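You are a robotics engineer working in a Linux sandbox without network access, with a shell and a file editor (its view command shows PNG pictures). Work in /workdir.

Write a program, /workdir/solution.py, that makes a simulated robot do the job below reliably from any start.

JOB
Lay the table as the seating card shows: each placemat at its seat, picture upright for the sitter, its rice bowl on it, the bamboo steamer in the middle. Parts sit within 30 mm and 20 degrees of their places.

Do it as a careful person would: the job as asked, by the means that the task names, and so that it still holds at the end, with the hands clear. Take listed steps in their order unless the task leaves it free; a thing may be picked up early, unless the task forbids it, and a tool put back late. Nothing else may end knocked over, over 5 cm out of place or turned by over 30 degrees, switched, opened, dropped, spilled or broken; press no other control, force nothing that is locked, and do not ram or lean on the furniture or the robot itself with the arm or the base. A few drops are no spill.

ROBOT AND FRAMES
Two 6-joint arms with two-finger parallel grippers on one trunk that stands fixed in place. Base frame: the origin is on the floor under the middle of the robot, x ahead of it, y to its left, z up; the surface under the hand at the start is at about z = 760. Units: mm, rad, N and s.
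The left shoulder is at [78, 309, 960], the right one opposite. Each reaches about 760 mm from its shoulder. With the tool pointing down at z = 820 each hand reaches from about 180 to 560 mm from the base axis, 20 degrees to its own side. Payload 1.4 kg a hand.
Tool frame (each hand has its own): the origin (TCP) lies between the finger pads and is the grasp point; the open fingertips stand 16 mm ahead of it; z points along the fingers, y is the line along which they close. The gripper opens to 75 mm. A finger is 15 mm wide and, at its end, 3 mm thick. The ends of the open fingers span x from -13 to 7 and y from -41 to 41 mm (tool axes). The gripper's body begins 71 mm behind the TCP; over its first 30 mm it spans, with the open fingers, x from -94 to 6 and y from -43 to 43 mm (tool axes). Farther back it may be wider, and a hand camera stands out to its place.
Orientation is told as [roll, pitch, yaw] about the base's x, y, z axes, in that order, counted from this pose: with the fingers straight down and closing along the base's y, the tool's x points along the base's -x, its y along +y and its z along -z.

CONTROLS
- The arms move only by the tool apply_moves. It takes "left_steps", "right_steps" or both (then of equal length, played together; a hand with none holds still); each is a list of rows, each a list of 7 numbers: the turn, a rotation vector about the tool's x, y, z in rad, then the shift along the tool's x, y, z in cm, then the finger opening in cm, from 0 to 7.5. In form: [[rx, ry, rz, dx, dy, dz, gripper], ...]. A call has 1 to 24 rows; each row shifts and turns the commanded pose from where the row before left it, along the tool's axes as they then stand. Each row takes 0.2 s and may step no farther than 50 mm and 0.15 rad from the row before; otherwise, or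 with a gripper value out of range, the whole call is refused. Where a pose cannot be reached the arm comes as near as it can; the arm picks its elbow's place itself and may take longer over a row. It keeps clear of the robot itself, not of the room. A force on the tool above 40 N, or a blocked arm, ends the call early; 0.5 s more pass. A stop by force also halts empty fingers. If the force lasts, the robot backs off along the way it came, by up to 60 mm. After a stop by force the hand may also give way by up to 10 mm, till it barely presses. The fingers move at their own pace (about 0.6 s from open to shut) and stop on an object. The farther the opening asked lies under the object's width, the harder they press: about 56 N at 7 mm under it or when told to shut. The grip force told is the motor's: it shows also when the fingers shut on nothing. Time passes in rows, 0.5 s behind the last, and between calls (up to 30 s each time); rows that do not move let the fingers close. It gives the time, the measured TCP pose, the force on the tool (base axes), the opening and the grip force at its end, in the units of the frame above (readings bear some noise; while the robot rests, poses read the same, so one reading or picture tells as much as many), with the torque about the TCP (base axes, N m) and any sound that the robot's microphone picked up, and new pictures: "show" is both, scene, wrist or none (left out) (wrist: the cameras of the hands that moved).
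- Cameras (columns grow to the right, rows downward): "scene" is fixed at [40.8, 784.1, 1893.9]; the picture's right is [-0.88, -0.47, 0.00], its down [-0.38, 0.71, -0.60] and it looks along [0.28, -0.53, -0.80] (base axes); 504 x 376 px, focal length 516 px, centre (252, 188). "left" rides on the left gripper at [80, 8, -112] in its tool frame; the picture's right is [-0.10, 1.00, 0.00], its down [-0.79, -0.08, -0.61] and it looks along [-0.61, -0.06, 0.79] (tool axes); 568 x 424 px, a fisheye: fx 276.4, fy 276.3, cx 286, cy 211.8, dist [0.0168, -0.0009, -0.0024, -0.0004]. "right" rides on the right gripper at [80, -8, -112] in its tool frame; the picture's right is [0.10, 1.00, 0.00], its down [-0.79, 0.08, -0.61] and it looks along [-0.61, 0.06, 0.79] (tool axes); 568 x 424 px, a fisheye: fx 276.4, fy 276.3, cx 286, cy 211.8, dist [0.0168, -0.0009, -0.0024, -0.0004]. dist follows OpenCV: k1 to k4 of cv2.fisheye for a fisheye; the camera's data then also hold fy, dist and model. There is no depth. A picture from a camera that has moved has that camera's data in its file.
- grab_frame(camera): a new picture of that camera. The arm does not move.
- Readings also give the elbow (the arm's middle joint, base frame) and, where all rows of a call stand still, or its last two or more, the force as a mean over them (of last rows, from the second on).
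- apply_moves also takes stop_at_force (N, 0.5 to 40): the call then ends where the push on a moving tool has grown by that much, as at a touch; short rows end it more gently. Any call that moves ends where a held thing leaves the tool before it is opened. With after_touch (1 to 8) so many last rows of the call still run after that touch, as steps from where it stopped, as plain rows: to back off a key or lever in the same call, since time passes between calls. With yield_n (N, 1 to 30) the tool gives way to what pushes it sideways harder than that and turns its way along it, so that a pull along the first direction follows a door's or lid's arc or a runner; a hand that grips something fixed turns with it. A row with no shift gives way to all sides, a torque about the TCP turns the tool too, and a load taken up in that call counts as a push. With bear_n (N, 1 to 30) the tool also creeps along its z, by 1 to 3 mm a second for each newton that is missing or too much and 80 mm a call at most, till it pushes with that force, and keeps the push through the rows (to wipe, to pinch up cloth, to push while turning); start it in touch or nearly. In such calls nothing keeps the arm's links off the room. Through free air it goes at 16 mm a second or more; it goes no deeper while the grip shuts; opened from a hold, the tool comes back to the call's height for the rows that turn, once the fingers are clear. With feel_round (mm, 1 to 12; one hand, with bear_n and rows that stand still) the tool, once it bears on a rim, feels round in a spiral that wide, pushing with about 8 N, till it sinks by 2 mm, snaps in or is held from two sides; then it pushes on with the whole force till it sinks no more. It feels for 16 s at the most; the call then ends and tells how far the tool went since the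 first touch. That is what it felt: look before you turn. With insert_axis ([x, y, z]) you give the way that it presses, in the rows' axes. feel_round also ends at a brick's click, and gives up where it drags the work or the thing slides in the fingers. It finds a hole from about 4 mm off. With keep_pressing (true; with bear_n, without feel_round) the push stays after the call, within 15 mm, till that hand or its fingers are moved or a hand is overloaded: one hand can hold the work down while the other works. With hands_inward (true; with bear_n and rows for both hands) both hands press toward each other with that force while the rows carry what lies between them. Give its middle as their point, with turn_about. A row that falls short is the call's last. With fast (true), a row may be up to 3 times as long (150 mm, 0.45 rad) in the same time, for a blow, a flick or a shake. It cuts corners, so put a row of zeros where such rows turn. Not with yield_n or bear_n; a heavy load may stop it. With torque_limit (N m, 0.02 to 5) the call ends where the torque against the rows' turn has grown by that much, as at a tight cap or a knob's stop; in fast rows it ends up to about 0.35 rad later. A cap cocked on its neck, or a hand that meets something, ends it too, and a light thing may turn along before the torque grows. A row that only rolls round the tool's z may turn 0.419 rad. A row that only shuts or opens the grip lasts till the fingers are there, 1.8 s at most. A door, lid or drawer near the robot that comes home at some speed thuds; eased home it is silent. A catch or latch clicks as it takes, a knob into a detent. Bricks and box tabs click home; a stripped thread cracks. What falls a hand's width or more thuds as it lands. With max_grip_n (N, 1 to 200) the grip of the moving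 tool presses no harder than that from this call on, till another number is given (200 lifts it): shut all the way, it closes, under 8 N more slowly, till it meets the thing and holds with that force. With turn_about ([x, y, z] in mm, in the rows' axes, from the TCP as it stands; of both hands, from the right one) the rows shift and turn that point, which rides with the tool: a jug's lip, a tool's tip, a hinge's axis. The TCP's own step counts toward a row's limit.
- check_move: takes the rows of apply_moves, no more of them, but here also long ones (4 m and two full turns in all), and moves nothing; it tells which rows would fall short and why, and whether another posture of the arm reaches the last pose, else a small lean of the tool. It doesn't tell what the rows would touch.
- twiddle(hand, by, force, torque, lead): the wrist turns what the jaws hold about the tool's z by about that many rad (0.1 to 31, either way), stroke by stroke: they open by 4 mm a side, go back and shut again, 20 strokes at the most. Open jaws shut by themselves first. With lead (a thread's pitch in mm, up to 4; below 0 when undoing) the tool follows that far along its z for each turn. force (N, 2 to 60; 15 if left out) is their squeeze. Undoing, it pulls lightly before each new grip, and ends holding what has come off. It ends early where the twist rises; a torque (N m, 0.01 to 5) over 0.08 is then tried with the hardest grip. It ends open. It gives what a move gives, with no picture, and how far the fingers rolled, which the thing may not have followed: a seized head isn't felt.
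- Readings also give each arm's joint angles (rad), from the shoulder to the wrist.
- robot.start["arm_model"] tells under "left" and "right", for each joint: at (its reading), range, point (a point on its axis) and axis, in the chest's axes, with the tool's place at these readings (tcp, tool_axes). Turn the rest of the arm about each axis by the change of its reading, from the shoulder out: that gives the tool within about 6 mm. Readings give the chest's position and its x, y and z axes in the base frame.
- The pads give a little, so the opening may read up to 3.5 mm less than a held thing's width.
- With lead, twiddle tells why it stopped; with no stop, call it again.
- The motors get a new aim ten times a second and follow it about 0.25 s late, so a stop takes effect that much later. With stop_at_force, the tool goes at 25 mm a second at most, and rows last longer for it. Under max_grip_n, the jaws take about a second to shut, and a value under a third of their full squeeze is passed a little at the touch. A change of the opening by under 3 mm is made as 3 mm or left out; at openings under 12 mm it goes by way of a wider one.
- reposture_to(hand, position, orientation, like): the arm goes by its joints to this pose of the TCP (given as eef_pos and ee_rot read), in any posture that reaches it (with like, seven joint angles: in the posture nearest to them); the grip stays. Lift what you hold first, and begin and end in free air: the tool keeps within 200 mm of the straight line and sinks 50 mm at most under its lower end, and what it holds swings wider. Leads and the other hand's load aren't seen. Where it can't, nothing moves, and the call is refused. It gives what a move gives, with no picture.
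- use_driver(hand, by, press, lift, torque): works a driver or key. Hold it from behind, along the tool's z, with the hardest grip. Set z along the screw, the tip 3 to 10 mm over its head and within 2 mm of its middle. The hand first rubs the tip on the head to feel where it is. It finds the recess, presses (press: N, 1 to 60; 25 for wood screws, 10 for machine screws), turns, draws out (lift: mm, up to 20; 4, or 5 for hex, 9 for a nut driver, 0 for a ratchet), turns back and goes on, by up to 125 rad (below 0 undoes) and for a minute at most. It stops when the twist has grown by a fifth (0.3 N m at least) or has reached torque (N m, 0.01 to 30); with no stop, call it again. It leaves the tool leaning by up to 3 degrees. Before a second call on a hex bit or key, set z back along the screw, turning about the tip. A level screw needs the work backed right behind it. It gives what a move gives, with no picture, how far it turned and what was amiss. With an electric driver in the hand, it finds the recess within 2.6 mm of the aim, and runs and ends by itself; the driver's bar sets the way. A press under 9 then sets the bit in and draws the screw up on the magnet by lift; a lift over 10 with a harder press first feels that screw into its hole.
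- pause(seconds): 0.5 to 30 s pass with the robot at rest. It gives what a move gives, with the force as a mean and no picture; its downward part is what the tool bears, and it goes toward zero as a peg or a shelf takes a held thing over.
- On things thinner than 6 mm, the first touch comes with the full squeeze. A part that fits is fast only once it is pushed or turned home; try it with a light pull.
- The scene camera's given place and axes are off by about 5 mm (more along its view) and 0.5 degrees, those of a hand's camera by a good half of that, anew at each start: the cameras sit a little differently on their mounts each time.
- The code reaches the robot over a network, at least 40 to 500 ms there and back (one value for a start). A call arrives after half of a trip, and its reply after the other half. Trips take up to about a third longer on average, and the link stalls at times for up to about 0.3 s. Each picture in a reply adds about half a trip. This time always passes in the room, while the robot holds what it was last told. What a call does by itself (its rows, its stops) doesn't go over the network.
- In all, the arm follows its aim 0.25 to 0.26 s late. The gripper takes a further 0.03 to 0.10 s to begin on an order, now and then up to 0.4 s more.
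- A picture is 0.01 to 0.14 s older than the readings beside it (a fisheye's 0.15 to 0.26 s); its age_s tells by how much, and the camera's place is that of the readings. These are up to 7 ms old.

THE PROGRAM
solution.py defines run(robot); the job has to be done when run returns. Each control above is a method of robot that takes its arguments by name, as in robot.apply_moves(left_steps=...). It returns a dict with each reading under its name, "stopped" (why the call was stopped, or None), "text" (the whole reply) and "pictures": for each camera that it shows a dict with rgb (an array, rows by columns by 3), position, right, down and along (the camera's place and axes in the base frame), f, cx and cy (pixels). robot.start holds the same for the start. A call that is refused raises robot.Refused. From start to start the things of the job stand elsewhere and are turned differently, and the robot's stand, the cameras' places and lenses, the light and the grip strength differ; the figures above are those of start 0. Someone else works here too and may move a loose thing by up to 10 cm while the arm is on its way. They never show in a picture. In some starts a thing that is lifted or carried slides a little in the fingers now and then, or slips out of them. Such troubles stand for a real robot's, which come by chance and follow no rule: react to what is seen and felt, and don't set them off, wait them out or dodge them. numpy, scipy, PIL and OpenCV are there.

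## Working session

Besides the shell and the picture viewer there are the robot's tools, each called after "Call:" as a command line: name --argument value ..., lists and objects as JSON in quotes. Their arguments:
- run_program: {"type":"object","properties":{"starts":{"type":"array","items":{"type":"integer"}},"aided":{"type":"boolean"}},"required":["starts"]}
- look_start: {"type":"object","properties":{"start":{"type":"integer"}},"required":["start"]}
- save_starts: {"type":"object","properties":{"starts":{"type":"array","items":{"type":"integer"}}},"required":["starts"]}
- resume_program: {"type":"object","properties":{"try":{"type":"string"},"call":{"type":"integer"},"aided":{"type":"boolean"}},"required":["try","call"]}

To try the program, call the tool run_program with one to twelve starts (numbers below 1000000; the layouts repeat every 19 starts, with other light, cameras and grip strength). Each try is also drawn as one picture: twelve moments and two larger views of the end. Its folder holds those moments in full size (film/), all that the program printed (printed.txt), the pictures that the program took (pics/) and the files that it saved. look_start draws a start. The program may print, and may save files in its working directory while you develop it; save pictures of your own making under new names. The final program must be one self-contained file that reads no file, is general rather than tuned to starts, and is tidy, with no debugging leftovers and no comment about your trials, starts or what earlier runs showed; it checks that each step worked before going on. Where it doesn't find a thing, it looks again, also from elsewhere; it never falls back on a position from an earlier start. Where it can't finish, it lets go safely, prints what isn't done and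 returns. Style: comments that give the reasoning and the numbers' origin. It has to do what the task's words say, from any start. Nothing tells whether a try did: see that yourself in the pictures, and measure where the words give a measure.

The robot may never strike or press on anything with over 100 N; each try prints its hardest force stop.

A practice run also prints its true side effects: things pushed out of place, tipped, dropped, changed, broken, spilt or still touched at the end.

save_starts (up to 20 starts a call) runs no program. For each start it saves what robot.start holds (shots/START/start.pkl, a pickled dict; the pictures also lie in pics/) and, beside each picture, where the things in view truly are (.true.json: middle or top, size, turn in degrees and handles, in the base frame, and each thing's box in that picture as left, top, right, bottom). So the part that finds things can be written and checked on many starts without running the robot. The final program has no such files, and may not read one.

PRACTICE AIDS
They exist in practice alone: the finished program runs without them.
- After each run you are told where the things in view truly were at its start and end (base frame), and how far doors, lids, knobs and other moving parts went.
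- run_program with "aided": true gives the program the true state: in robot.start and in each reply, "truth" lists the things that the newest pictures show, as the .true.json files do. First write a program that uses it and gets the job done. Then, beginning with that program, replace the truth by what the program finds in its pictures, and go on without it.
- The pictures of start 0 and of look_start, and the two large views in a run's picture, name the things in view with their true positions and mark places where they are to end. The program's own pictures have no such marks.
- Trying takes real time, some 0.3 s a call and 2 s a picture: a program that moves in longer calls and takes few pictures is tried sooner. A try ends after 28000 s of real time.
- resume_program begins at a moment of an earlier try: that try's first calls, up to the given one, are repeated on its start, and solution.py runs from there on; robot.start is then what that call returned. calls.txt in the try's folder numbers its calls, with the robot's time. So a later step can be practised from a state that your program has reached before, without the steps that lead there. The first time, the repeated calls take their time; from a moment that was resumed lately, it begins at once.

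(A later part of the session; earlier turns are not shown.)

```bash
cd /workdir; cat dev/src/p5_scene.py dev/src/p6_acts.py
```

```text
# ---------------------------------------------------------------- the map of the table

SIZES = {"mat": (MAT_R, MAT_H), "bowl": (BOWL_R, BOWL_H), "steamer": (STEAMER_R, STEAMER_H)}
CARD_DEPTH, CARD_H = 124.0, 230.0


class Thing:
    def __init__(self, kind, xy):
        self.kind, self.xy = kind, np.array(xy, float)
        self.radius, self.height = SIZES[kind]
        self.seat = None         # of a mat: the seat that shows its picture, once that is known
        self.heading = None      # of a mat: where the top of its picture points
        self.below = []          # of a mat: the mats that it lies on
        self.colour = None       # of a bowl
        self.fresh = False       # seen since a hand last touched anything
        self.done = False        # has been found in its place


class Seat:
    def __init__(self, xy, heading, colour, picture):
        self.xy, self.heading, self.colour, self.picture = xy, heading, colour, picture


def segment_distance(xy, a, b):
    share = np.clip(dot(xy - a, b - a) / (dot(b - a, b - a) + 1e-9), 0, 1)
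    return norm(xy - a - share[..., None] * (b - a))


def resample(points, step):
    along = np.r_[0, np.cumsum(norm(np.diff(points, axis=0)))]
    marks = np.linspace(0, along[-1], int(along[-1] / step) + 2)
    return np.stack([np.interp(marks, along, points[:, i]) for i in (0, 1)], -1)


def card_gap(foot, xy):
    """The distance from the card's footprint, given the left and right end of its front edge."""
    left, right = foot
    local = spin(xy - (left + right) / 2, np.pi / 2 - bearing(left - right)) - (CARD_DEPTH / 2, 0)
    beyond = np.abs(local) - (CARD_DEPTH / 2, norm(left - right) / 2)
    return norm(np.maximum(beyond, 0)) + np.minimum(beyond.max(-1), 0)


class Scene:
    """Where things stand, and where there is room."""

    def __init__(self, table, card_foot, seats, middle):
        self.table, self.card_foot, self.seats, self.middle = table, card_foot, seats, middle
        self.things = []
        axes = [np.arange(-half + 50, half - 49, 10.0) for half in table.size / 2]
        self.grid = table.to_base(np.stack(np.meshgrid(*axes, indexing="ij"), -1))

    def all(self, *kinds, but=()):
        return [t for t in self.things if t.kind in kinds and t not in but]

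    def tall(self, but=()):
        return self.all("bowl", "steamer", but=but)

    def covered(self, mat):
        return any(mat in other.below for other in self.all("mat"))

    def card_gap(self, xy):
        return card_gap(self.card_foot, xy)

    def place_of(self, seat):
        """Where a seat's mat is to lie: up to 20 mm off the seat if the card stands that near."""
        spots = seat.xy + np.arange(0, 21, 2.0)[:, None, None] * towards(np.arange(0, 6.28, 0.2))
        spots = spots.reshape(-1, 2)
        return spots[np.minimum(self.card_gap(spots) - MAT_R, 4).round(1).argmax()]

    def room(self, xy, radius, others=()):
        """The least gap between a disc at xy and the table's edge, the card or these things."""
        gap = np.minimum(self.table.margin(xy), self.card_gap(xy))
        for other in others:
            gap = np.minimum(gap, norm(xy - other.xy) - other.radius)
        return gap - radius

    def headroom(self, pos, rot, opening, but=(), card=True):
        """The least gap between a hand at these poses and anything that stands up."""
        points = pos[..., None, :] + hand_points(opening) @ np.swapaxes(rot, -1, -2)
        xy, z = points[..., :2], points[..., 2]
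        gap = np.maximum(xy[..., 0] - PLATE_X, z - PLATE_Z)
        if card:
            gap = np.minimum(gap, np.maximum(self.card_gap(xy), z - TOP - CARD_H))
        for hand in SIDE:
            gap = np.minimum(gap, norm(xy - shoulder(hand)) - 60)
        for thing in self.tall(but):
            gap = np.minimum(gap, np.maximum(norm(xy - thing.xy) - thing.radius, z - TOP - MAT_H - thing.height))
        return gap.min(-1)

    def in_the_way(self, thing):
        """The things that a thing must go round: a carried one passes over the mats."""
        return self.all(*SIZES, but=[thing] + thing.below) if thing.kind == "mat" else self.tall([thing])

    def ways_from(self, thing):
        """Cheapest ways over the grid. Tight places cost more, and going through other things very much."""
        room = self.room(self.grid, thing.radius, self.in_the_way(thing))
        cost = 1 + 2 * np.clip(1 - room / 25, 0, 1) ** 2 + np.where(room < 0, 5 - 2 * room, 0)
        cost = (cost + 1000 * (self.room(self.grid, thing.radius) < 0)).ravel()
        index = np.arange(cost.size).reshape(room.shape)
        links = [(index[:, :-1], index[:, 1:]), (index[:-1], index[1:]),
                 (index[:-1, :-1], index[1:, 1:]), (index[:-1, 1:], index[1:, :-1])]
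        a, b = (np.concatenate([link[i].ravel() for link in links]) for i in (0, 1))
        cells = self.grid.reshape(-1, 2)
        graph = coo_matrix((norm(cells[a] - cells[b]) * (cost[a] + cost[b]) / 2, (a, b)), (cost.size,) * 2)
        return dijkstra(graph, directed=False, indices=norm(cells - thing.xy).argmin(), return_predecessors=True)

    def route(self, thing, goal):
        """A way of few straight legs to the goal, in 10 mm steps, and the things that block it."""
        cells, others = self.grid.reshape(-1, 2), self.in_the_way(thing)
        before = self.ways_from(thing)[1]
        chain = [norm(cells - goal).argmin()]
        while before[chain[-1]] >= 0:
            chain.append(before[chain[-1]])
        points = np.array([thing.xy, *cells[chain[-2:0:-1]], goal])
        room = np.minimum(self.room(points, thing.radius, others), 18)
        corners = [0]
        while corners[-1] < len(points) - 1:
            i = corners[-1]
            for j in range(len(points) - 1, i, -1):
                leg = np.linspace(points[i], points[j], j - i + 1)
                if (self.room(leg, thing.radius, others) >= room[i:j + 1] - 3).all():
                    break
            corners.append(j)
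        path = resample(points[corners], 10)
        gaps = [norm(path - other.xy) - other.radius - thing.radius for other in others]
        return path, [other for other, gap in zip(others, gaps)
                      if gap[-1] < -4 or gap.min() < min(gap[0], 0) - 4]

    def lane_gap(self, xy, radius, seats=None):
        """The gap to the lanes along which the mats go, from the middle of the table to the seats."""
        return np.min([segment_distance(xy, self.middle, seat.xy) for seat in seats or self.seats], 0) - MAT_R - radius


def parking_layouts(thing, cells, room, toll, taken, standing, depth):
    """Ways to park a thing on one of the cells, cheapest first: (cost, [(thing, spot), ...]).

    Things still standing may be moved in their turn, depth times over; those in taken have their spots.
    """
    gaps = [norm(cells - xy) - other.radius - thing.radius for other, xy in taken + [(t, t.xy) for t in standing]]
    gaps = np.reshape(gaps, (-1, len(cells)))
    own = 200 + toll + 0.2 * norm(cells - thing.xy) - np.minimum(room - thing.radius, 40)
    own += (2 * np.maximum(30 - gaps, 0) * (gaps >= 12)).sum(0)
    fixed = gaps[:len(taken)] if depth else gaps
    guess = np.where((room > thing.radius + 8) & (fixed >= 12).all(0), own + 250 * (gaps < 12).sum(0), np.inf)
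    layouts = []
    for _ in range((1, 6, 24)[depth]):
        best = guess.argmin()
        if np.isinf(guess[best]):
            break
        guess[norm(cells - cells[best]) < 25] = np.inf
        crowded = [t for t, gap in zip(standing, gaps[len(taken):, best]) if gap < 12]
        cost, moves = own[best], [(thing, cells[best])]
        for other in crowded:
            rest = [t for t in standing if t not in crowded and t not in dict(moves)]
            extra, more = (parking_layouts(other, cells, room, toll, taken + moves, rest, depth - 1) + [(np.inf, [])])[0]
            cost, moves = cost + extra, moves + more
        if cost < np.inf:
            layouts.append((cost, moves))
    return sorted(layouts, key=lambda layout: layout[0])

# ---------------------------------------------------------------- work with the fingertips

TILTS = np.arange(0.0, 0.66, 0.05)
QUARTER = np.pi / 2
FARTHEST = 645.0                 # from the shoulder's axis, at the greatest of these tilts


def tip_pose(hand, xy, z, tilt, roll):
    """The pose that puts the shut fingertips at xy, leaning in the plane of the arm."""
    rot = pointing(bearing(xy - shoulder(hand)), tilt, roll)
    return at_height(xy, z) - TIP * rot[..., 2], rot


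def raised(hand, pose, by):
    """The pose lifted, and drawn in as far as the arm needs it."""
    pos, rot = pose
    inward = at_height(unit(shoulder(hand) - pos[:2]), 0.0)
    trials = pos + by * UP + np.arange(0, 80, 4.0)[:, None] * inward
    return trials[reaches(hand, trials, rot).argmax()], rot


def touch_down(arm, pose):
    """Set the shut fingers lightly on the surface that the pose names."""
    arm.travel(raised(arm.hand, pose, 85), 0)
    arm.aim = arm.pos, arm.rot
    arm.move(raised(arm.hand, pose, 16), 20)
    arm.move((pose[0] - 7 * UP, pose[1]), 3.5)       # under 20 mm a second the touch is soft


def lift_off(arm):
    """Take the sideways pull out of the soft arm first, or it would flick the mat as it rises."""
    pos, rot = arm.pos, arm.aim[1]
    arm.follow([at_height(pos[:2], arm.aim[0][2]), pos + 10 * UP], [rot, rot], 8)
    arm.move(raised(arm.hand, arm.aim, 75), 30)


def drag(arm, path, tilt, rolls, level, depth):
    """Slide the fingertips along a path, commanded depth mm under the mat's top (about 0.35 N a mm).

    The soft arm trails its command by some centimetres, so every few points
    the command is set ahead by as much as the fingertips trailed.
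    """
    touch_down(arm, tip_pose(arm.hand, path[0], TOP + level * MAT_H, tilt, rolls[0]))
    arm.move(tip_pose(arm.hand, path[0], arm.tip[2] - depth, tilt, rolls[0]), 5)
    course = bearing(np.gradient(path, axis=0))
    lead = min(1.2 * depth, 0.6 * norm(path[-1] - path[0])) * towards(course[0])
    for first in range(1, len(path), 5):
        part = slice(first, first + 5)
        leads = np.array([spin(lead, angle - course[first - 1]) for angle in course[part]])
        arm.follow(*tip_pose(arm.hand, path[part] + leads, arm.tip[2] - depth, tilt, rolls[part]), 20)
        DBG("  slide err", path[part][-1] - arm.tip[:2], "lead", leads[-1], "z", round(arm.tip[2]))
        lead = leads[-1] + 0.8 * (path[part][-1] - arm.tip[:2])
        lead *= min(1, 45 / (norm(lead) + 1e-9))
    for _ in range(2):
        short = path[-1] - arm.tip[:2]
        if not 3 < norm(short) < 25:
            break
        arm.shift(at_height(short, 0.0), 8)
    lift_off(arm)


def plan_slide(scene, path, twist=0.0):
    """How the fingertips can slide along a path while they turn by twist: (cost, hand, tilt, rolls) or None."""
    options = []
    for hand in SIDE:
        out = path - shoulder(hand)
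        if norm(out).max() > FARTHEST:
            continue
        rolls = bearing(out) - np.linspace(0, twist, len(path))
        rolls = rolls - (rolls.max() + rolls.min()) / 2 + np.linspace(-1.5, 1.5, 7)[:, None]
        some = np.unique(np.r_[0:len(path):3, len(path) - 1])
        able = reaches(hand, *tip_pose(hand, path[some], TOP + 8, TILTS[:, None, None], rolls[:, some])).all(-1)
        for i in np.flatnonzero(able.any(0)):
            tilt = TILTS[able[:, i].argmax()]
            gap = scene.headroom(*tip_pose(hand, path[some], TOP, tilt, rolls[i, some]), 0).min()
            if gap > 10:
                options.append((40 * tilt + norm(out).mean() / 50 - min(gap, 35), hand, tilt, rolls[i]))
    return min(options, key=lambda option: option[0]) if options else None


def follow_mat(path, presses, twists, gain):
    """Where the fingertips must go for a mat to follow a path, and how far the mat turns on the way.

    A mat can't be twisted on the spot. But pressed near its rim (presses: from its middle) and dragged,
    it swings round behind the fingers, the more so if these turn the same way (twists: rad a mm).
    The rates and the 7 % of slip are as measured.
    """
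    fingers, turns = [path[0] + presses], [np.zeros(len(presses))]
    for step, middle in zip(np.diff(path, axis=0), path[1:]):
        weight = np.minimum(norm(presses) / 76, 1.1) ** 3
        hold = 0.1 + 0.33 * weight
        swing = gain * (0.0054 * weight * dot(spin(unit(presses), QUARTER), step) + hold * twists * norm(step)) / (1 + hold)
        swept = spin(presses, QUARTER) * swing[:, None]
        presses = presses * np.cos(swing)[:, None] + swept + 0.07 * (step + swept)
        fingers.append(middle + presses)
        turns.append(turns[-1] + swing)
    return np.stack(fingers, 1), np.stack(turns, 1)


def plan_drag(scene, path, askew):
    """The drag that takes a mat farthest along a path and turns it most nearly by askew.

    Gives (points of the path covered, turn, fingertip path, hand, tilt, rolls) or None.
    """
    rho, angle, twists = (grid.ravel() for grid in np.meshgrid(
        [0, 15, 35, 52, 64, 75], np.arange(0, 6.28, np.pi / 12), np.linspace(-0.014, 0.014, 15)))
    keep = (rho > 0) | (angle == 0)
    presses, twists = (rho[:, None] * towards(angle))[keep], twists[keep]
    way = path[:48]
    along = np.r_[0, np.cumsum(norm(np.diff(path, axis=0)))]
    fingers, turns = follow_mat(way, presses, twists, 1.0)
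    doubt = np.abs(follow_mat(way, presses, twists, 1.3)[1] - turns)
    doubt += 0.12 * (norm(presses)[:, None] / 76) ** 2
    far = np.min([np.maximum.accumulate(norm(fingers - shoulder(hand)), 1) for hand in SIDE], 0)
    left, spare = np.abs(askew - turns), along[-1] - along[:len(way)]
    cost = (0.3 * spare + (spare > 1) * np.maximum(110 - along[:len(way)] / 2, 40) + 300 * np.maximum(left - spare / 300, 0) + 60 * left + 120 * doubt
            + 1500 * np.abs(twists)[:, None] + 0.1 * np.maximum(far - 480, 0))
    cuts = np.unique(np.r_[len(way) - 1, np.arange(6, len(way) - 4, 5)])
    possible = ((far < FARTHEST) & (np.maximum.accumulate(norm(fingers - way), 1) < 81)
                & (np.abs(twists[:, None] * along[:len(way)]) < 2.4))
    cost = np.where(possible, cost, np.inf)[:, cuts]
    best = None
    for flat in cost.ravel().argsort()[:250]:
        i, cut = flat // len(cuts), cuts[flat % len(cuts)]
        if not cost.flat[flat] < (best[0] + 15 if best else np.inf):
            break
        how = plan_slide(scene, fingers[i, :cut + 1], twists[i] * along[cut])
        if how and (not best or cost.flat[flat] + how[0] < best[0]):
            best = (cost.flat[flat] + how[0], cut + 1, turns[i, cut], fingers[i, :cut + 1], *how[1:])
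    return best and best[1:]


def plan_nudge(scene, mat, direction):
    """A hand and tool axes with which the opening fingers push the mat this way, or None."""
    spots = mat.xy - np.array([[55.0], [MAT_R + 10]]) * towards(direction)
    for tilt in TILTS[TILTS <= 0.5]:
        for hand in sorted(SIDE, key=lambda h: norm(spots[1] - shoulder(h))):
            for yaw in (direction - QUARTER, direction + QUARTER):
                for rot in (pointing(yaw, tilt, 0.0), pointing(yaw, -tilt, 0.0)):
                    pos = at_height(spots, TOP + 10) - TIP * rot[:, 2]
                    if reaches(hand, pos, rot).all() and scene.headroom(pos, rot, 75).min() > 10:
                        return hand, rot
    return None


def nudge(arm, mat, direction, rot, sink):
    """Push the top mat of a stack by itself.

    Only an arm at rest holds its height to a millimetre. So the fingers feel the mat's top,
    hover beside its rim, sink mm lower, and push it by opening.
    """
    along = towards(direction)
    touch_down(arm, (at_height(mat.xy - 55 * along, TOP + 2 * MAT_H) - TIP * rot[:, 2], rot))
    level = arm.tip[2] - sink
    arm.shift(14 * UP, 7)
    spot = mat.xy - (MAT_R + 10) * along
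    arm.shift(at_height(spot - arm.tip[:2], 0.0), 12)
    arm.shift(at_height(spot - arm.tip[:2], 0.0), 12)
    for _ in range(12):
        off = level - arm.tip[2]
        DBG("  hover", round(-off, 1), arm.tip[:2] - spot, np.degrees(Rotation.from_matrix(arm.rot @ rot.T).as_rotvec()))
        if abs(off) < 0.6:
            break
        arm.shift(np.clip(0.8 * off, -3, 3) * UP, 3, rest=1)
    for opening in (25, 50, 75):
        arm.grip(opening)
        DBG("  open", round(arm.tip[2] - level, 1), arm.tip[:2] - spot)
    arm.move(raised(arm.hand, arm.aim, 80), 25)


CARD_SPREAD = 180.0              # the card's weight rests on the corners of its foot, this far from its middle


def plan_card_push(scene, seat, home):
    """A push on the card's face, by the corner nearest to the seat: (fingertip path, hand, tilt, roll) or None.

    A pushed thing both yields and turns, in the ratio that the spread of its footing sets.
    Of the pushes that keep its middle near its first place (home), take the least that frees the seat.
    """
    foot = scene.card_foot
    across = unit(foot[0] - foot[1])
    back = spin(across, -QUARTER)
    middle = foot.mean(0) + CARD_DEPTH / 2 * back
    spot = foot.mean(0) + np.sign((seat.xy - middle) @ across) * (norm(foot[0] - foot[1]) / 2 - 22) * across + 9 * back
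    lever = spot - middle
    trials = []
    for slant in np.linspace(-0.55, 0.55, 7):
        for length in range(8, 100, 4):
            push = length * spin(back, slant)
            shift = (CARD_SPREAD ** 2 * push + lever * (lever @ push)) / (CARD_SPREAD ** 2 + lever @ lever)
            angle = (lever[0] * shift[1] - lever[1] * shift[0]) / CARD_SPREAD ** 2
            gap = card_gap(middle + shift + spin(foot - middle, angle), seat.xy) - MAT_R
            strayed = norm(middle + shift - home)
            if strayed < 43:
                trials.append((4 * max(-gap - 3, 0) + strayed, gap, length, slant))
    if not trials or min(trials)[1] < scene.card_gap(seat.xy) - MAT_R + 4:
        return None
    _, _, length, slant = min(trials)
    length = length if length < 35 else 0.7 * length       # most of the way, then look again
    path = np.array([spot - 30 * back, spot, spot + length * spin(back, slant)])
    hand = min(SIDE, key=lambda h: norm(spot - shoulder(h)))
    for tilt in np.arange(0.7, 1.15, 0.1):
        pose = tip_pose(hand, path, TOP + 25, tilt, QUARTER)
        if reaches(hand, *pose).all():
            return path, hand, tilt, QUARTER
    return None


def push_card(arm, path, tilt, roll):
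    start, touch, end = zip(*tip_pose(arm.hand, path, TOP + 25, tilt, roll))
    arm.travel(raised(arm.hand, start, 70), 0)
    arm.aim = arm.pos, arm.rot
    arm.move(start, 12)
    arm.shift(start[0] - arm.pos, 8, rest=1)
    offset = arm.aim[0] - arm.pos
    arm.follow([touch[0] + offset, end[0] + offset], [touch[1], end[1]], 4, rest=1)
    DBG("  card push short by", end[0] - arm.pos)
    arm.shift(np.clip(end[0] - arm.pos, -15, 15), 4, rest=1)
    DBG("  card push short by", end[0] - arm.pos)
    arm.move((start[0] + offset, start[1]), 15)
    arm.move(raised(arm.hand, start, 70), 25)


# ---------------------------------------------------------------- carrying by the rim

# Distance of the grasp from the middle, its height, the flare of the wall, and the opening.
RIM = {"bowl": (52.0, 48.0, 0.30, 48.0), "steamer": (84.0, 44.0, 0.0, 30.0)}
SWINGS = np.linspace(-1.9, 1.9, 21)


def rim_pose(hand, kind, xy, rise, side, swing, extra):
    """The fingers astride the rim, which lies on this side of the tool; extra lean gains reach."""
    reach, height, flare, _ = RIM[kind]
    yaw = bearing(xy - shoulder(hand)) + swing
    inward = side * towards(yaw + QUARTER)
    pos = at_height(xy - inward * (reach + height * np.asarray(extra))[..., None], TOP + height + rise)
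    return pos, about(2, yaw) @ DOWN @ about(0, -side * (flare + extra))


def plan_carry(scene, thing, path, rise):
    """The best arm and grasp for carrying a thing along a path: (hand, side, swings, extra leans) or None."""
    options = []
    share = np.linspace(0, 1, len(path))
    pairs = np.stack(np.indices((len(SWINGS),) * 2), -1).reshape(-1, 2)
    between = pairs[:, :1] + share * (pairs[:, 1:] - pairs[:, :1])
    rises = np.r_[0, np.full(len(path) - 2, rise), 0][:, None]
    for hand in SIDE:
        for side in (1, -1):
            extra = np.full((len(path), len(SWINGS)), np.nan)
            for lean in np.arange(0.3 if thing.kind == "bowl" else 0.15, -0.01, -0.05):
                pose = rim_pose(hand, thing.kind, path[:, None], rise + 15, side, SWINGS, np.full(extra.shape, lean))
                extra[reaches(hand, *pose)] = lean
            pose = rim_pose(hand, thing.kind, path[:, None], rises, side, SWINGS, np.nan_to_num(extra))
            gap = scene.headroom(*pose, RIM[thing.kind][3], [thing])
            merit = np.where(np.isnan(extra) | (gap < 8), -1e4, np.minimum(gap, 35) - 100 * np.nan_to_num(extra))
            steps = np.arange(len(path))
            on_way = np.minimum(merit[steps, np.floor(between).astype(int)], merit[steps, np.ceil(between).astype(int)])
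            total = (on_way.min(1) + on_way[:, 0] + on_way[:, -1] - 0.5 * np.abs(pairs[:, 0] - pairs[:, 1])
                     - 2 * np.abs(SWINGS[pairs]).max(1))
            best = total.argmax()
            if on_way[best].min() > -1e3:
                leans = np.maximum(extra[steps, np.floor(between[best]).astype(int)],
                                   extra[steps, np.ceil(between[best]).astype(int)])
                options.append((total[best], hand, side, np.interp(between[best], np.arange(len(SWINGS)), SWINGS), leans))
    return max(options, key=lambda option: option[0])[1:] if options else None


def clear_of_rim(hand, pose, by=75):
    """The pose drawn back along the fingers."""
    pos, rot = pose
    return raised(hand, (pos - 30 * rot[:, 2], rot), by - 30)


def carry(arm, thing, path, rise, floors, side, swings, leans, still_there):
    """Take a thing by its rim and carry it low, so that a slip does no harm."""
    kind, opening = thing.kind, RIM[thing.kind][3]
    grasp = rim_pose(arm.hand, kind, path[0], floors[0], side, swings[0], leans[0])
    if not still_there(clear_of_rim(arm.hand, grasp)):
        raise Hindered(f"the {kind} is no longer where it was seen")
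    arm.aim, arm.opening = (arm.pos, arm.rot), opening
    above = grasp[0] - 38 * grasp[1][:, 2]
    arm.follow([above], [grasp[1]], 12, rest=1)
    arm.shift(above - arm.pos, 10)
    arm.shift(38 * grasp[1][:, 2], 5)
    if arm.pos[2] - grasp[0][2] > 8:
        raise Hindered(f"the fingers met something above the {kind}'s rim")
    arm.grip(0, max_grip_n=4)                       # too little to dent a bun
    DBG("  grasp", arm.pos - grasp[0], "width", arm.width)
    if not 1.2 < arm.width < 22:
        arm.grip(opening, max_grip_n=200)
        raise Hindered(f"the fingers missed the {kind}'s rim")
    arm.grip(0, max_grip_n=200)
    arm.holding = True
    offset = arm.aim[0] - arm.pos
    pos, rot = rim_pose(arm.hand, kind, path, rise, side, swings, leans + 0.06)     # the load bends it back
    arm.move((pos[0] + offset, rot[0]), 6)
    sag = max(pos[0, 2] - arm.pos[2], 0) * UP
    arm.follow(pos + offset + sag, rot, 22, rest=1)
    DBG("  carried", arm.pos - pos[-1], "sag", sag[2], "width", arm.width)
    goal = rim_pose(arm.hand, kind, path[-1], floors[1], side, swings[-1], leans[-1])
    drift = at_height((arm.aim[0] - arm.pos)[:2], 0.0)
    arm.move((goal[0] + drift + sag + 8 * UP, rot[-1]), 6)
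    arm.move((goal[0] + drift - 2 * UP, rot[-1]), 3)
    DBG("  set", arm.pos - goal[0], "width", arm.width)
    let_go(arm, opening)


def let_go(arm, opening):
    arm.holding = False
    arm.grip(opening * 0.8)
    arm.move((arm.aim[0] - 35 * arm.rot[:, 2], arm.aim[1]), 9)
    arm.move(raised(arm.hand, arm.aim, 45), 25)
```

```bash
cd /workdir; cat dev/src/p7_look.py dev/src/p8_job.py dev/aided.py; cat dev/build.sh
```

```text
# ---------------------------------------------------------------- looking

CAMERA = np.array([80.0, 0.0, -112.0])     # the camera's place in tool axes
FREE_VIEW = 0.22                           # the fingers leave the view free around this angle off their axis


def look_pose(hand, xy):
    """A pose from which the camera sees xy from 330 mm above the table, clear of the fingers."""
    far, azimuth = norm(xy - shoulder(hand)), np.clip(bearing(xy - shoulder(hand)), -1.2, 1.2)
    for out in np.arange(np.clip(far - 100, 170, 350), 150, -15):
        rot = pointing(azimuth, max(np.arctan2(far - out, 330) - FREE_VIEW, 0.03), 0.0)
        pos = at_height(shoulder(hand) + out * towards(azimuth), TOP + 330) - rot @ CAMERA
        if reaches(hand, pos, rot):
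            break
    return pos, rot


def card_pose(hand, face, distance):
    """A pose from which the camera looks nearly level at a point on the card's face."""
    azimuth, dip = bearing(face[:2] - shoulder(hand)), 0.25
    rot = pointing(azimuth, QUARTER - dip - FREE_VIEW, 0.0)
    return face - distance * at_height(np.cos(dip) * towards(azimuth), -np.sin(dip)) - rot @ CAMERA, rot


def rest_pose(hand):
    return look_pose(hand, shoulder(hand) + 330 * towards(0.3 * SIDE[hand]))


# ---------------------------------------------------------------- the job

# The task allows 30 mm and 20 degrees. Aim well inside that, and don't redo what has once passed
# unless it is later seen to be near the limit.
NEAR, STILL_NEAR = 12.0, 20.0
STRAIGHT, STILL_STRAIGHT = np.radians(11), np.radians(15)
MOST_STEPS = 55


class Step:
    """One action: what it handles, with which hand, and where to look afterwards."""

    def __init__(self, label, thing, hand, act, end):
        self.label, self.thing, self.hand, self.act, self.end = label, thing, hand, act, end


class Job:
    def __init__(self, robot):
        self.robot = robot
        self.arms = {hand: Arm(robot, hand) for hand in SIDE}
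        self.busy = set(SIDE)        # hands that are not at rest
        self.scene = None
        self.sink = 2.0              # how far under a mat's top the fingertips hover to push it alone
        self.overhang = 22.0         # how far beyond the mats below a press must lie to pull the top one alone

    # ------------------------------------------------------------ looking

    def use(self, hand):
        """Get the other arm out of the way."""
        for other in self.busy - {hand}:
            self.arms[other].travel(rest_pose(other), 75)
        self.busy = {hand}
        return self.arms[hand]

    def picture(self, hand, pose):
        arm = self.use(hand)
        arm.travel(pose, 75)
        return View(self.robot.grab_frame(camera=hand)["pictures"][hand], hand, arm.pos)

    def look(self, xy, hand=None):
        hand = hand or min(SIDE, key=lambda h: norm(xy - shoulder(h)) - 100 * (h in self.busy))
        view = self.picture(hand, look_pose(hand, xy))
        fit_views([view], self.scene.table)
        self.note(view)

    # ------------------------------------------------------------ what is left to do

    def mat_off(self, mat):
        return norm(mat.xy - self.scene.place_of(mat.seat)), abs(wrap(mat.seat.heading - mat.heading))

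    def laid(self, mat):
        if mat.seat is None or mat.below or self.scene.covered(mat):
            return False
        away, askew = self.mat_off(mat)
        mat.done = away < (STILL_NEAR if mat.done else NEAR) and askew < (STILL_STRAIGHT if mat.done else STRAIGHT)
        return mat.done

    def stands_at(self, thing, xy):
        thing.done = norm(thing.xy - xy) < (STILL_NEAR if thing.done else NEAR)
        return thing.done

    def bowl_places(self):
        """Each seat's bowl and its place: of the bowls of the right colour, those with the shortest ways."""
        scene = self.scene
        bowls = scene.all("bowl")
        places = [(seat.xy + scene.place_of(seat)) / 2 for seat in scene.seats]
        cost = [[np.sqrt(norm(bowl.xy - xy)) + 100 * (bowl.colour != seat.colour) for bowl in bowls]
                for seat, xy in zip(scene.seats, places)]
        return [(bowls[j], places[i]) for i, j in zip(*linear_sum_assignment(cost))]

    def to_do(self):
        """Steps that would bring the job forward, the most urgent first; None where one can't be planned."""
        scene = self.scene
        mats = [mat for mat in scene.all("mat") if not self.laid(mat)]
        if mats:
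            yield from self.mat_steps(mats)
            return
        # Far places first, so that nothing is carried past what already stands; the steamer comes last.
        places = sorted(self.bowl_places(), key=lambda pair: -pair[1][0])
        places += [(steamer, scene.middle) for steamer in scene.all("steamer")]
        places = [(thing, xy) for thing, xy in places if not self.stands_at(thing, xy)]
        for thing, xy in places:
            if scene.room(xy, thing.radius, scene.tall([thing])) > -8 and (thing.kind == "bowl" or len(places) == 1):
                yield self.bring(thing, xy)
        for thing, xy in places:
            for other in scene.tall([thing]):
                if scene.room(xy, thing.radius, [other]) < 25 and not other.done:
                    yield self.park(other)

    def mat_steps(self, mats):
        scene = self.scene
        laid = [mat.seat for mat in scene.all("mat") if mat not in mats]
        seats = [seat for seat in scene.seats if seat not in laid]
        for thing in scene.tall():
            if not thing.done and scene.lane_gap(thing.xy, thing.radius, seats) < -5:
                yield self.park(thing)
        for seat in seats:
            if scene.card_gap(seat.xy) - MAT_R < -10:
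                yield self.ease_card(seat)
        tops = [mat for mat in mats if mat.seat and not scene.covered(mat)]
        free = sorted((mat for mat in tops if not mat.below), key=lambda mat: -mat.seat.xy[0])
        routes = [scene.route(mat, scene.place_of(mat.seat)) for mat in free]
        for mat, (path, blockers) in zip(free, routes):
            if not blockers:
                yield self.deliver(mat, path)
        for mat in tops:
            if mat.below:
                yield self.peel(mat)
        for mat, (path, blockers) in zip(free, routes):
            for other in blockers:
                yield self.shove(other, path) if other.kind == "mat" else self.park(other, path)
        # Nothing could be planned: make room beside the mats.
        for mat in tops:
            for other in sorted(scene.tall(), key=lambda thing: norm(thing.xy - mat.xy))[:2]:
                if scene.room(mat.xy, MAT_R, [other]) < 90:
                    yield self.park(other, mat.xy[None], 100)

    # ------------------------------------------------------------ steps with mats

    def drag_step(self, label, mat, path, askew=0.0):
        how = plan_drag(self.scene, path, askew)
        if how is None:
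            return None
        count, turned, fingers, hand, tilt, rolls = how
        level = 1 + bool(mat.below)
        step = Step(label, mat, hand, lambda arm: drag(arm, fingers, tilt, rolls, level, 9 + 4 * level), path[count - 1])
        step.turned = turned
        step.info = f"turn {np.degrees(turned):.0f} press {fingers[0] - mat.xy} {norm(fingers[0] - mat.xy):.0f} tilt {tilt:.2f} rolls {rolls[[0, -1]]}"
        return step

    def deliver(self, mat, path):
        """Drag a free mat to its seat, turning it on the way; by a detour if the way is too short for that."""
        scene = self.scene
        askew = wrap(mat.seat.heading - mat.heading)
        step = self.drag_step("drag a mat to its seat", mat, path, askew)
        if step and abs(askew - step.turned) < 0.8 * STRAIGHT + norm(step.end - path[-1]) / 200:
            return step
        cells = scene.grid.reshape(-1, 2)
        out, back = scene.ways_from(mat)[0], norm(cells - path[-1])
        far = np.min([norm(cells - shoulder(hand)) for hand in SIDE], 0)
        cost = (np.abs(norm(cells - mat.xy) - min(20 + 150 * abs(askew), 150)) + 0.3 * (out + back)
                + 4 * np.maximum(25 - scene.room(cells, MAT_R, scene.in_the_way(mat)), 0) + 0.3 * np.maximum(far - 480, 0))
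        for _ in range(4):
            way, blockers = scene.route(mat, cells[cost.argmin()])
            detour = None if blockers else self.drag_step("turn a mat", mat, way, askew)
            if detour and detour.turned / askew > min(0.45, 0.35 / abs(askew)):
                return detour
            cost[norm(cells - way[-1]) < 45] = np.inf
        return step if len(path) > 3 else None

    def peel(self, mat):
        """Take the top mat off the ones below, which would follow it if it were pressed on top of them."""
        scene = self.scene
        others = scene.in_the_way(mat)
        options = []
        for direction in np.arange(0, 2 * np.pi, np.pi / 18):
            ahead = towards(direction)
            path = mat.xy + np.arange(0, 300, 10.0)[:, None] * ahead
            clear = np.min([norm(path - lower.xy) for lower in mat.below], 0) > 2 * MAT_R + 18
            path = path[:max(clear.argmax(), 3) + 1]
            room = scene.room(path[1:], MAT_R, others).min()
            presses = mat.xy + np.arange(20, 71, 10.0)[:, None] * ahead
            spare = np.min([norm(presses - lower.xy) for lower in mat.below], 0) - MAT_R - self.overhang
            cost = 10 * len(path) + 0.3 * norm(path[-1] - mat.seat.xy) - 2 * min(spare[-1], 25) - 3 * min(room, 25)
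            if spare[-1] < 0:
                # To nudge it, the fingers need room to open behind it.
                behind = mat.xy - np.arange(MAT_R + 10, MAT_R + 55, 10)[:, None] * ahead
                for other in scene.all("mat", but=[mat] + mat.below):
                    cost += (600 if other.below else 60) * (norm(behind - other.xy).min() < MAT_R + 16)
                cost -= 8 * spare[-1]
            if clear.any() and room > 0:
                press = presses[(spare > 20).argmax() if spare[-1] > 20 else -1]
                options.append((cost, direction, path, press + 1.15 * (path - mat.xy), spare[-1] > 0))
        for _, direction, path, fingers, overhangs in sorted(options, key=lambda option: option[0]):
            pull = plan_slide(scene, fingers)
            if pull and overhangs:
                _, hand, tilt, rolls = pull
                return Step("pull a mat off the pile", mat, hand,
                            lambda arm: drag(arm, fingers, tilt, rolls, 1.5, 17), path[-1])
            push = pull and plan_nudge(scene, mat, direction)
            if push:
                return Step("nudge a mat over the one below", mat, push[0],
                            lambda arm: nudge(arm, mat, direction, push[1], self.sink), path[2])
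        # No room to peel here: move the whole stack into the open.
        return self.shove(mat, np.array([other.xy for other in others]), 60) if len(mat.below) == 1 else None

    def learn(self, step, start, below):
        """Adapt the peeling to what the mats did."""
        moved = norm(step.thing.xy - start) > 7
        followed = any(norm(lower.xy - xy) > 12 for lower, xy in below)
        if step.label.startswith("nudge"):
            self.sink = np.clip(self.sink + (-0.8 if followed else 0 if moved else 0.8), 0.5, 5.5)
        elif step.label.startswith("pull") and followed:
            self.overhang = min(self.overhang + 12, 60)

    def shove(self, mat, path, gap=15):
        """Drag a mat, with what lies under it, away from a path."""
        scene = self.scene
        if scene.covered(mat):
            return None
        cells = scene.grid.reshape(-1, 2)
        room = np.minimum(scene.room(cells, MAT_R, scene.in_the_way(mat)),
                          norm(cells[:, None] - path).min(1) - 2 * MAT_R - gap + 10)
        far = np.min([norm(cells - shoulder(hand)) for hand in SIDE], 0)
        cost = scene.ways_from(mat)[0] + 20 * np.maximum(15 - room, 0) + 3 * np.maximum(far - 520, 0)
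        way, blockers = scene.route(mat, cells[cost.argmin()])
        return None if blockers or len(way) < 4 else self.drag_step("drag a mat aside", mat, way)

    def ease_card(self, seat):
        how = plan_card_push(self.scene, seat, self.card_home)
        if how is None:
            return None
        path, hand, tilt, roll = how
        pose = tip_pose(hand, path, TOP + 25, tilt, roll)
        if self.scene.headroom(*pose, 0, card=False).min() < 8:
            return None
        return Step("ease the card off a seat", None, hand, lambda arm: push_card(arm, path, tilt, roll), path[-1])

    # ------------------------------------------------------------ steps with bowls and the steamer

    def carry_step(self, label, thing, goal):
        """Carry low round the other things if there is a way, else over them."""
        scene = self.scene
        path, blockers = scene.route(thing, goal)
        floors = [MAT_H * (scene.room(xy, 25, scene.all("mat")) < 0) for xy in (thing.xy, goal)]
        low = [] if blockers else [(resample(path, 25), 22)]
        for way, rise in low + [(resample(np.array([thing.xy, goal]), 25), 90)]:
            how = plan_carry(scene, thing, way, rise)
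            if how:
                hand = how[0]
                return Step(label, thing, hand, lambda arm: carry(
                    arm, thing, way, rise, floors, *how[1:], lambda pose: self.still_there(thing, hand, pose)), goal)
        return None

    def bring(self, thing, goal):
        step = self.carry_step(f"carry a {thing.kind} to its place", thing, goal)
        if step:
            return step
        # Out of one arm's reach: hand it over by way of a spot that both arms reach.
        scene = self.scene
        cells = scene.grid.reshape(-1, 2)
        far = np.max([norm(cells - shoulder(hand)) for hand in SIDE], 0)
        spot = cells[(far + 20 * np.maximum(35 - scene.room(cells, thing.radius, scene.tall([thing])), 0)).argmin()]
        return self.carry_step(f"hand a {thing.kind} over", thing, spot) if norm(spot - thing.xy) > 60 else None

    def park(self, thing, avoid=None, gap=15):
        """Set a tall thing down off the lanes of the mats; shift its new neighbours first if need be."""
        scene = self.scene
        cells = scene.grid.reshape(-1, 2)
        room = np.minimum(scene.room(cells, 0, scene.all("mat")), scene.lane_gap(cells, 0))
        if avoid is not None:
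            room = np.minimum(room, norm(cells[:, None] - avoid).min(1) - MAT_R - gap + 10)
        far = np.min([norm(cells - shoulder(hand)) for hand in SIDE], 0)
        good = (room > BOWL_R + 8) & (far > 200) & (far < 560)
        layouts = parking_layouts(thing, cells[good], room[good], np.maximum(far[good] - 430, 0), [], scene.tall([thing]), 2)
        for _, moves in layouts[:4]:
            for other, spot in moves:
                if scene.room(spot, other.radius, scene.tall([other])) > 6:
                    step = self.carry_step(f"park a {other.kind}", other, spot)
                    if step:
                        return step
        return None

    # ------------------------------------------------------------ the loop

    def recover(self, arm):
        """After a move that was cut short: set down what is held, and rise."""
        for _ in range(3):
            try:
                if arm.holding and arm.width > 1.2:
                    arm.shift(min(TOP + 46 - arm.pos[2], 0) * UP, 3)
                if arm.holding:
                    let_go(arm, 48)
                arm.move(raised(arm.hand, arm.aim, max(TOP + 110 - arm.pos[2], 10)), 15)
                return
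            except Hindered:
                arm.width = 0

    def perform(self, step):
        thing = step.thing
        DBG("STEP", step.label, step.hand, self.name(thing), "to", step.end, getattr(step, "info", ""))
        before = thing and (thing.xy, [(lower, lower.xy) for lower in thing.below])
        arm = self.use(step.hand)
        try:
            step.act(arm)
        except Hindered as reason:
            print(f"Could not {step.label}: {reason}")
            if thing and thing.kind != "mat":
                step.end = arm.pos[:2] if arm.holding or norm(arm.pos[:2] - thing.xy) > 130 else thing.xy
            self.recover(arm)
        for other in self.scene.things:
            other.fresh = False
        if thing:
            thing.xy, thing.done = step.end, False
            self.look(0.7 * step.end + 0.3 * before[0], step.hand)
            self.learn(step, *before)
        else:
            self.look(step.end, step.hand)

    def work(self):
        self.survey()
        for _ in range(MOST_STEPS):
            step = next(filter(None, self.to_do()), None)
            stale = [thing for thing in ([step.thing] if step else self.scene.things) if thing and not thing.fresh]
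            if stale:
                self.look(stale[0].xy, step and step.hand)
                stale[0].fresh = True
            elif step:
                self.perform(step)
            else:
                break
        for hand in self.busy:
            self.arms[hand].travel(rest_pose(hand), 75)


def run(robot):
    Job(robot).work()
import pickle, time
np.set_printoptions(precision=1, suppress=True, linewidth=200)
LOG = []
def DBG(*a): print(*a)
PLAN = {"cat": (0, 245, -87, "white"), "rabbit": (-497, 11, -177, "green"), "dog": (497, 11, 3, "blue"),
        "pink": (-277, -142, 93, "white"), "brown": (277, -142, 93, "white")}
class Spy:
    def __init__(s, robot): s.r = robot; s.start = robot.start; s.Refused = robot.Refused; s.truth = robot.start.get('truth'); s.t = 0
    def apply_moves(s, **k):
        r = s.r.apply_moves(**k); s.t = r['time']; return r
    def grab_frame(s, camera):
        r = s.r.grab_frame(camera=camera); s.truth = r.get('truth'); s.last = r; return r
_picture = Job.picture
def picture(self, hand, pose):
    v = _picture(self, hand, pose)
    p = dict(self.robot.last['pictures'][hand]); p['rgb'] = cv2.imencode('.png', p['rgb'])[1]
    LOG.append(dict(tag='', hand=hand, pic=p, truth=self.robot.truth, pos=self.arms[hand].pos, t=self.robot.t,
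                    table=self.scene and self.scene.table.values))
    return v
Job.picture = picture
def name(self, t):
    if t is None: return 'card'
    return f"{t.seat.picture if t.seat else t.kind} {t.xy}" + (f" askew {np.degrees(wrap(t.seat.heading - t.heading)):.0f}" if t.seat else '') + f" t={self.robot.t:.0f}"
Job.name = name
def foot_of(t):
    c, a = np.array(t['centre'][:2]), np.radians(t['yaw'] + 90)
    return np.array([c - 62 * towards(a) + s * 170 * towards(a + QUARTER) for s in (1, -1)])
def note(self, view, truth=None):
    sc = self.scene
    for t in truth or self.robot.truth:
        xy = np.array(t['centre'][:2])
        if 'card' in t['name']:
            sc.card_foot = foot_of(t); continue
        kind = t['name'].split()[-1].replace('placemat', 'mat')
        if kind not in SIZES: continue
        same = sc.all(kind)
        if kind == 'mat':
            seat = next(s for s in sc.seats if s.picture == t['name'].split()[0])
            th = next((m for m in same if m.seat is seat), None)
        else:
            th = min(same, key=lambda m: norm(m.xy - xy)) if same else None
            if th and norm(th.xy - xy) > 60 and len(same) < (5 if kind == 'bowl' else 1): th = None
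        if th is None:
            th = Thing(kind, xy); sc.things.append(th)
        if norm(th.xy - xy) > 2.5 or (kind == 'mat' and th.heading is not None and abs(wrap(th.heading - np.radians(t['yaw'] + 90))) > 0.03):
            DBG('   seen', t['name'], 'off expected by', xy - th.xy, 'z', t['centre'][2], 'tilt', t['tilt'], '' if kind != 'mat' else f"turned {np.degrees(wrap(np.radians(t['yaw'] + 90) - th.heading)):.0f}")
        th.xy, th.fresh = xy, True
        if kind == 'mat': th.seat, th.heading, th.z = seat, np.radians(t['yaw'] + 90), t['centre'][2]
    for m in sc.all('mat'):
        m.below = [o for o in sc.all('mat') if o.z < m.z and norm(o.xy - m.xy) < 2 * MAT_R - 3]
Job.note = note
def still_there(self, thing, hand, pose):
    self.picture(hand, pose); LOG[-1]['tag'] = 'hover'
    return any(thing.kind in t['name'] and norm(np.array(t['centre'][:2]) - thing.xy) < 15 for t in self.robot.truth)
Job.still_there = still_there
def survey(self):
    st = self.robot.start
    views = [View(st['pictures']['scene'])] + [View(st['pictures'][h], h, self.arms[h].pos) for h in SIDE]
    truths = [st['truth']]
    for h in SIDE:
        for xy in ((480, 430 * SIDE[h]), (640, 0)):
            views.append(self.picture(h, look_pose(h, np.array(xy, float)))); truths.append(self.robot.truth)
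    table = fit_views(views, Table([535, 0, 0.0, *TABLE_SIZE]), np.array([100, 100, .2, 5, 5]))
    DBG('table', table.middle, np.degrees(table.yaw), table.size)
    seats = [Seat(table.to_base(np.array([-v, -u], float)), np.radians(y + 87) + table.yaw, c, n) for n, (u, v, y, c) in PLAN.items()]
    self.scene = sc = Scene(table, None, seats, table.to_base(np.array([-27., 0])))
    for t in truths: self.note(None, t)
    self.card_home = sc.card_foot.mean(0) + 62 * spin(unit(sc.card_foot[0] - sc.card_foot[1]), -QUARTER)
    bowls = sorted(sc.all('bowl'), key=lambda b: -b.xy[1])
    for b in bowls: b.colour = 'white'
    max(bowls[:3], key=lambda b: b.xy[1] - b.xy[0]).colour = 'green'; bowls[3].colour = 'blue'
    face = at_height(sc.card_foot.mean(0), TOP + 90)
    h = 'right'
    self.picture(h, card_pose(h, face, 330)); LOG[-1]['tag'] = 'card'
    self.look(sc.middle, h)
Job.survey = survey
def run(robot):
    job = Job(Spy(robot))
    try: job.work()
    finally:
        pickle.dump(LOG, open('log.pkl', 'wb'))
        sc = job.scene
        for m in sc.all('mat'): print('END', m.seat.picture, m.xy - m.seat.xy, round(np.degrees(wrap(m.heading - m.seat.heading))))
        for b, xy in job.bowl_places(): print('END bowl', b.colour, b.xy - xy)
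        print('END steamer', sc.all('steamer')[0].xy - sc.middle, 'time', job.robot.t)
cd /workdir/dev; cat src/p*.py "$@" > ../solution.py
```

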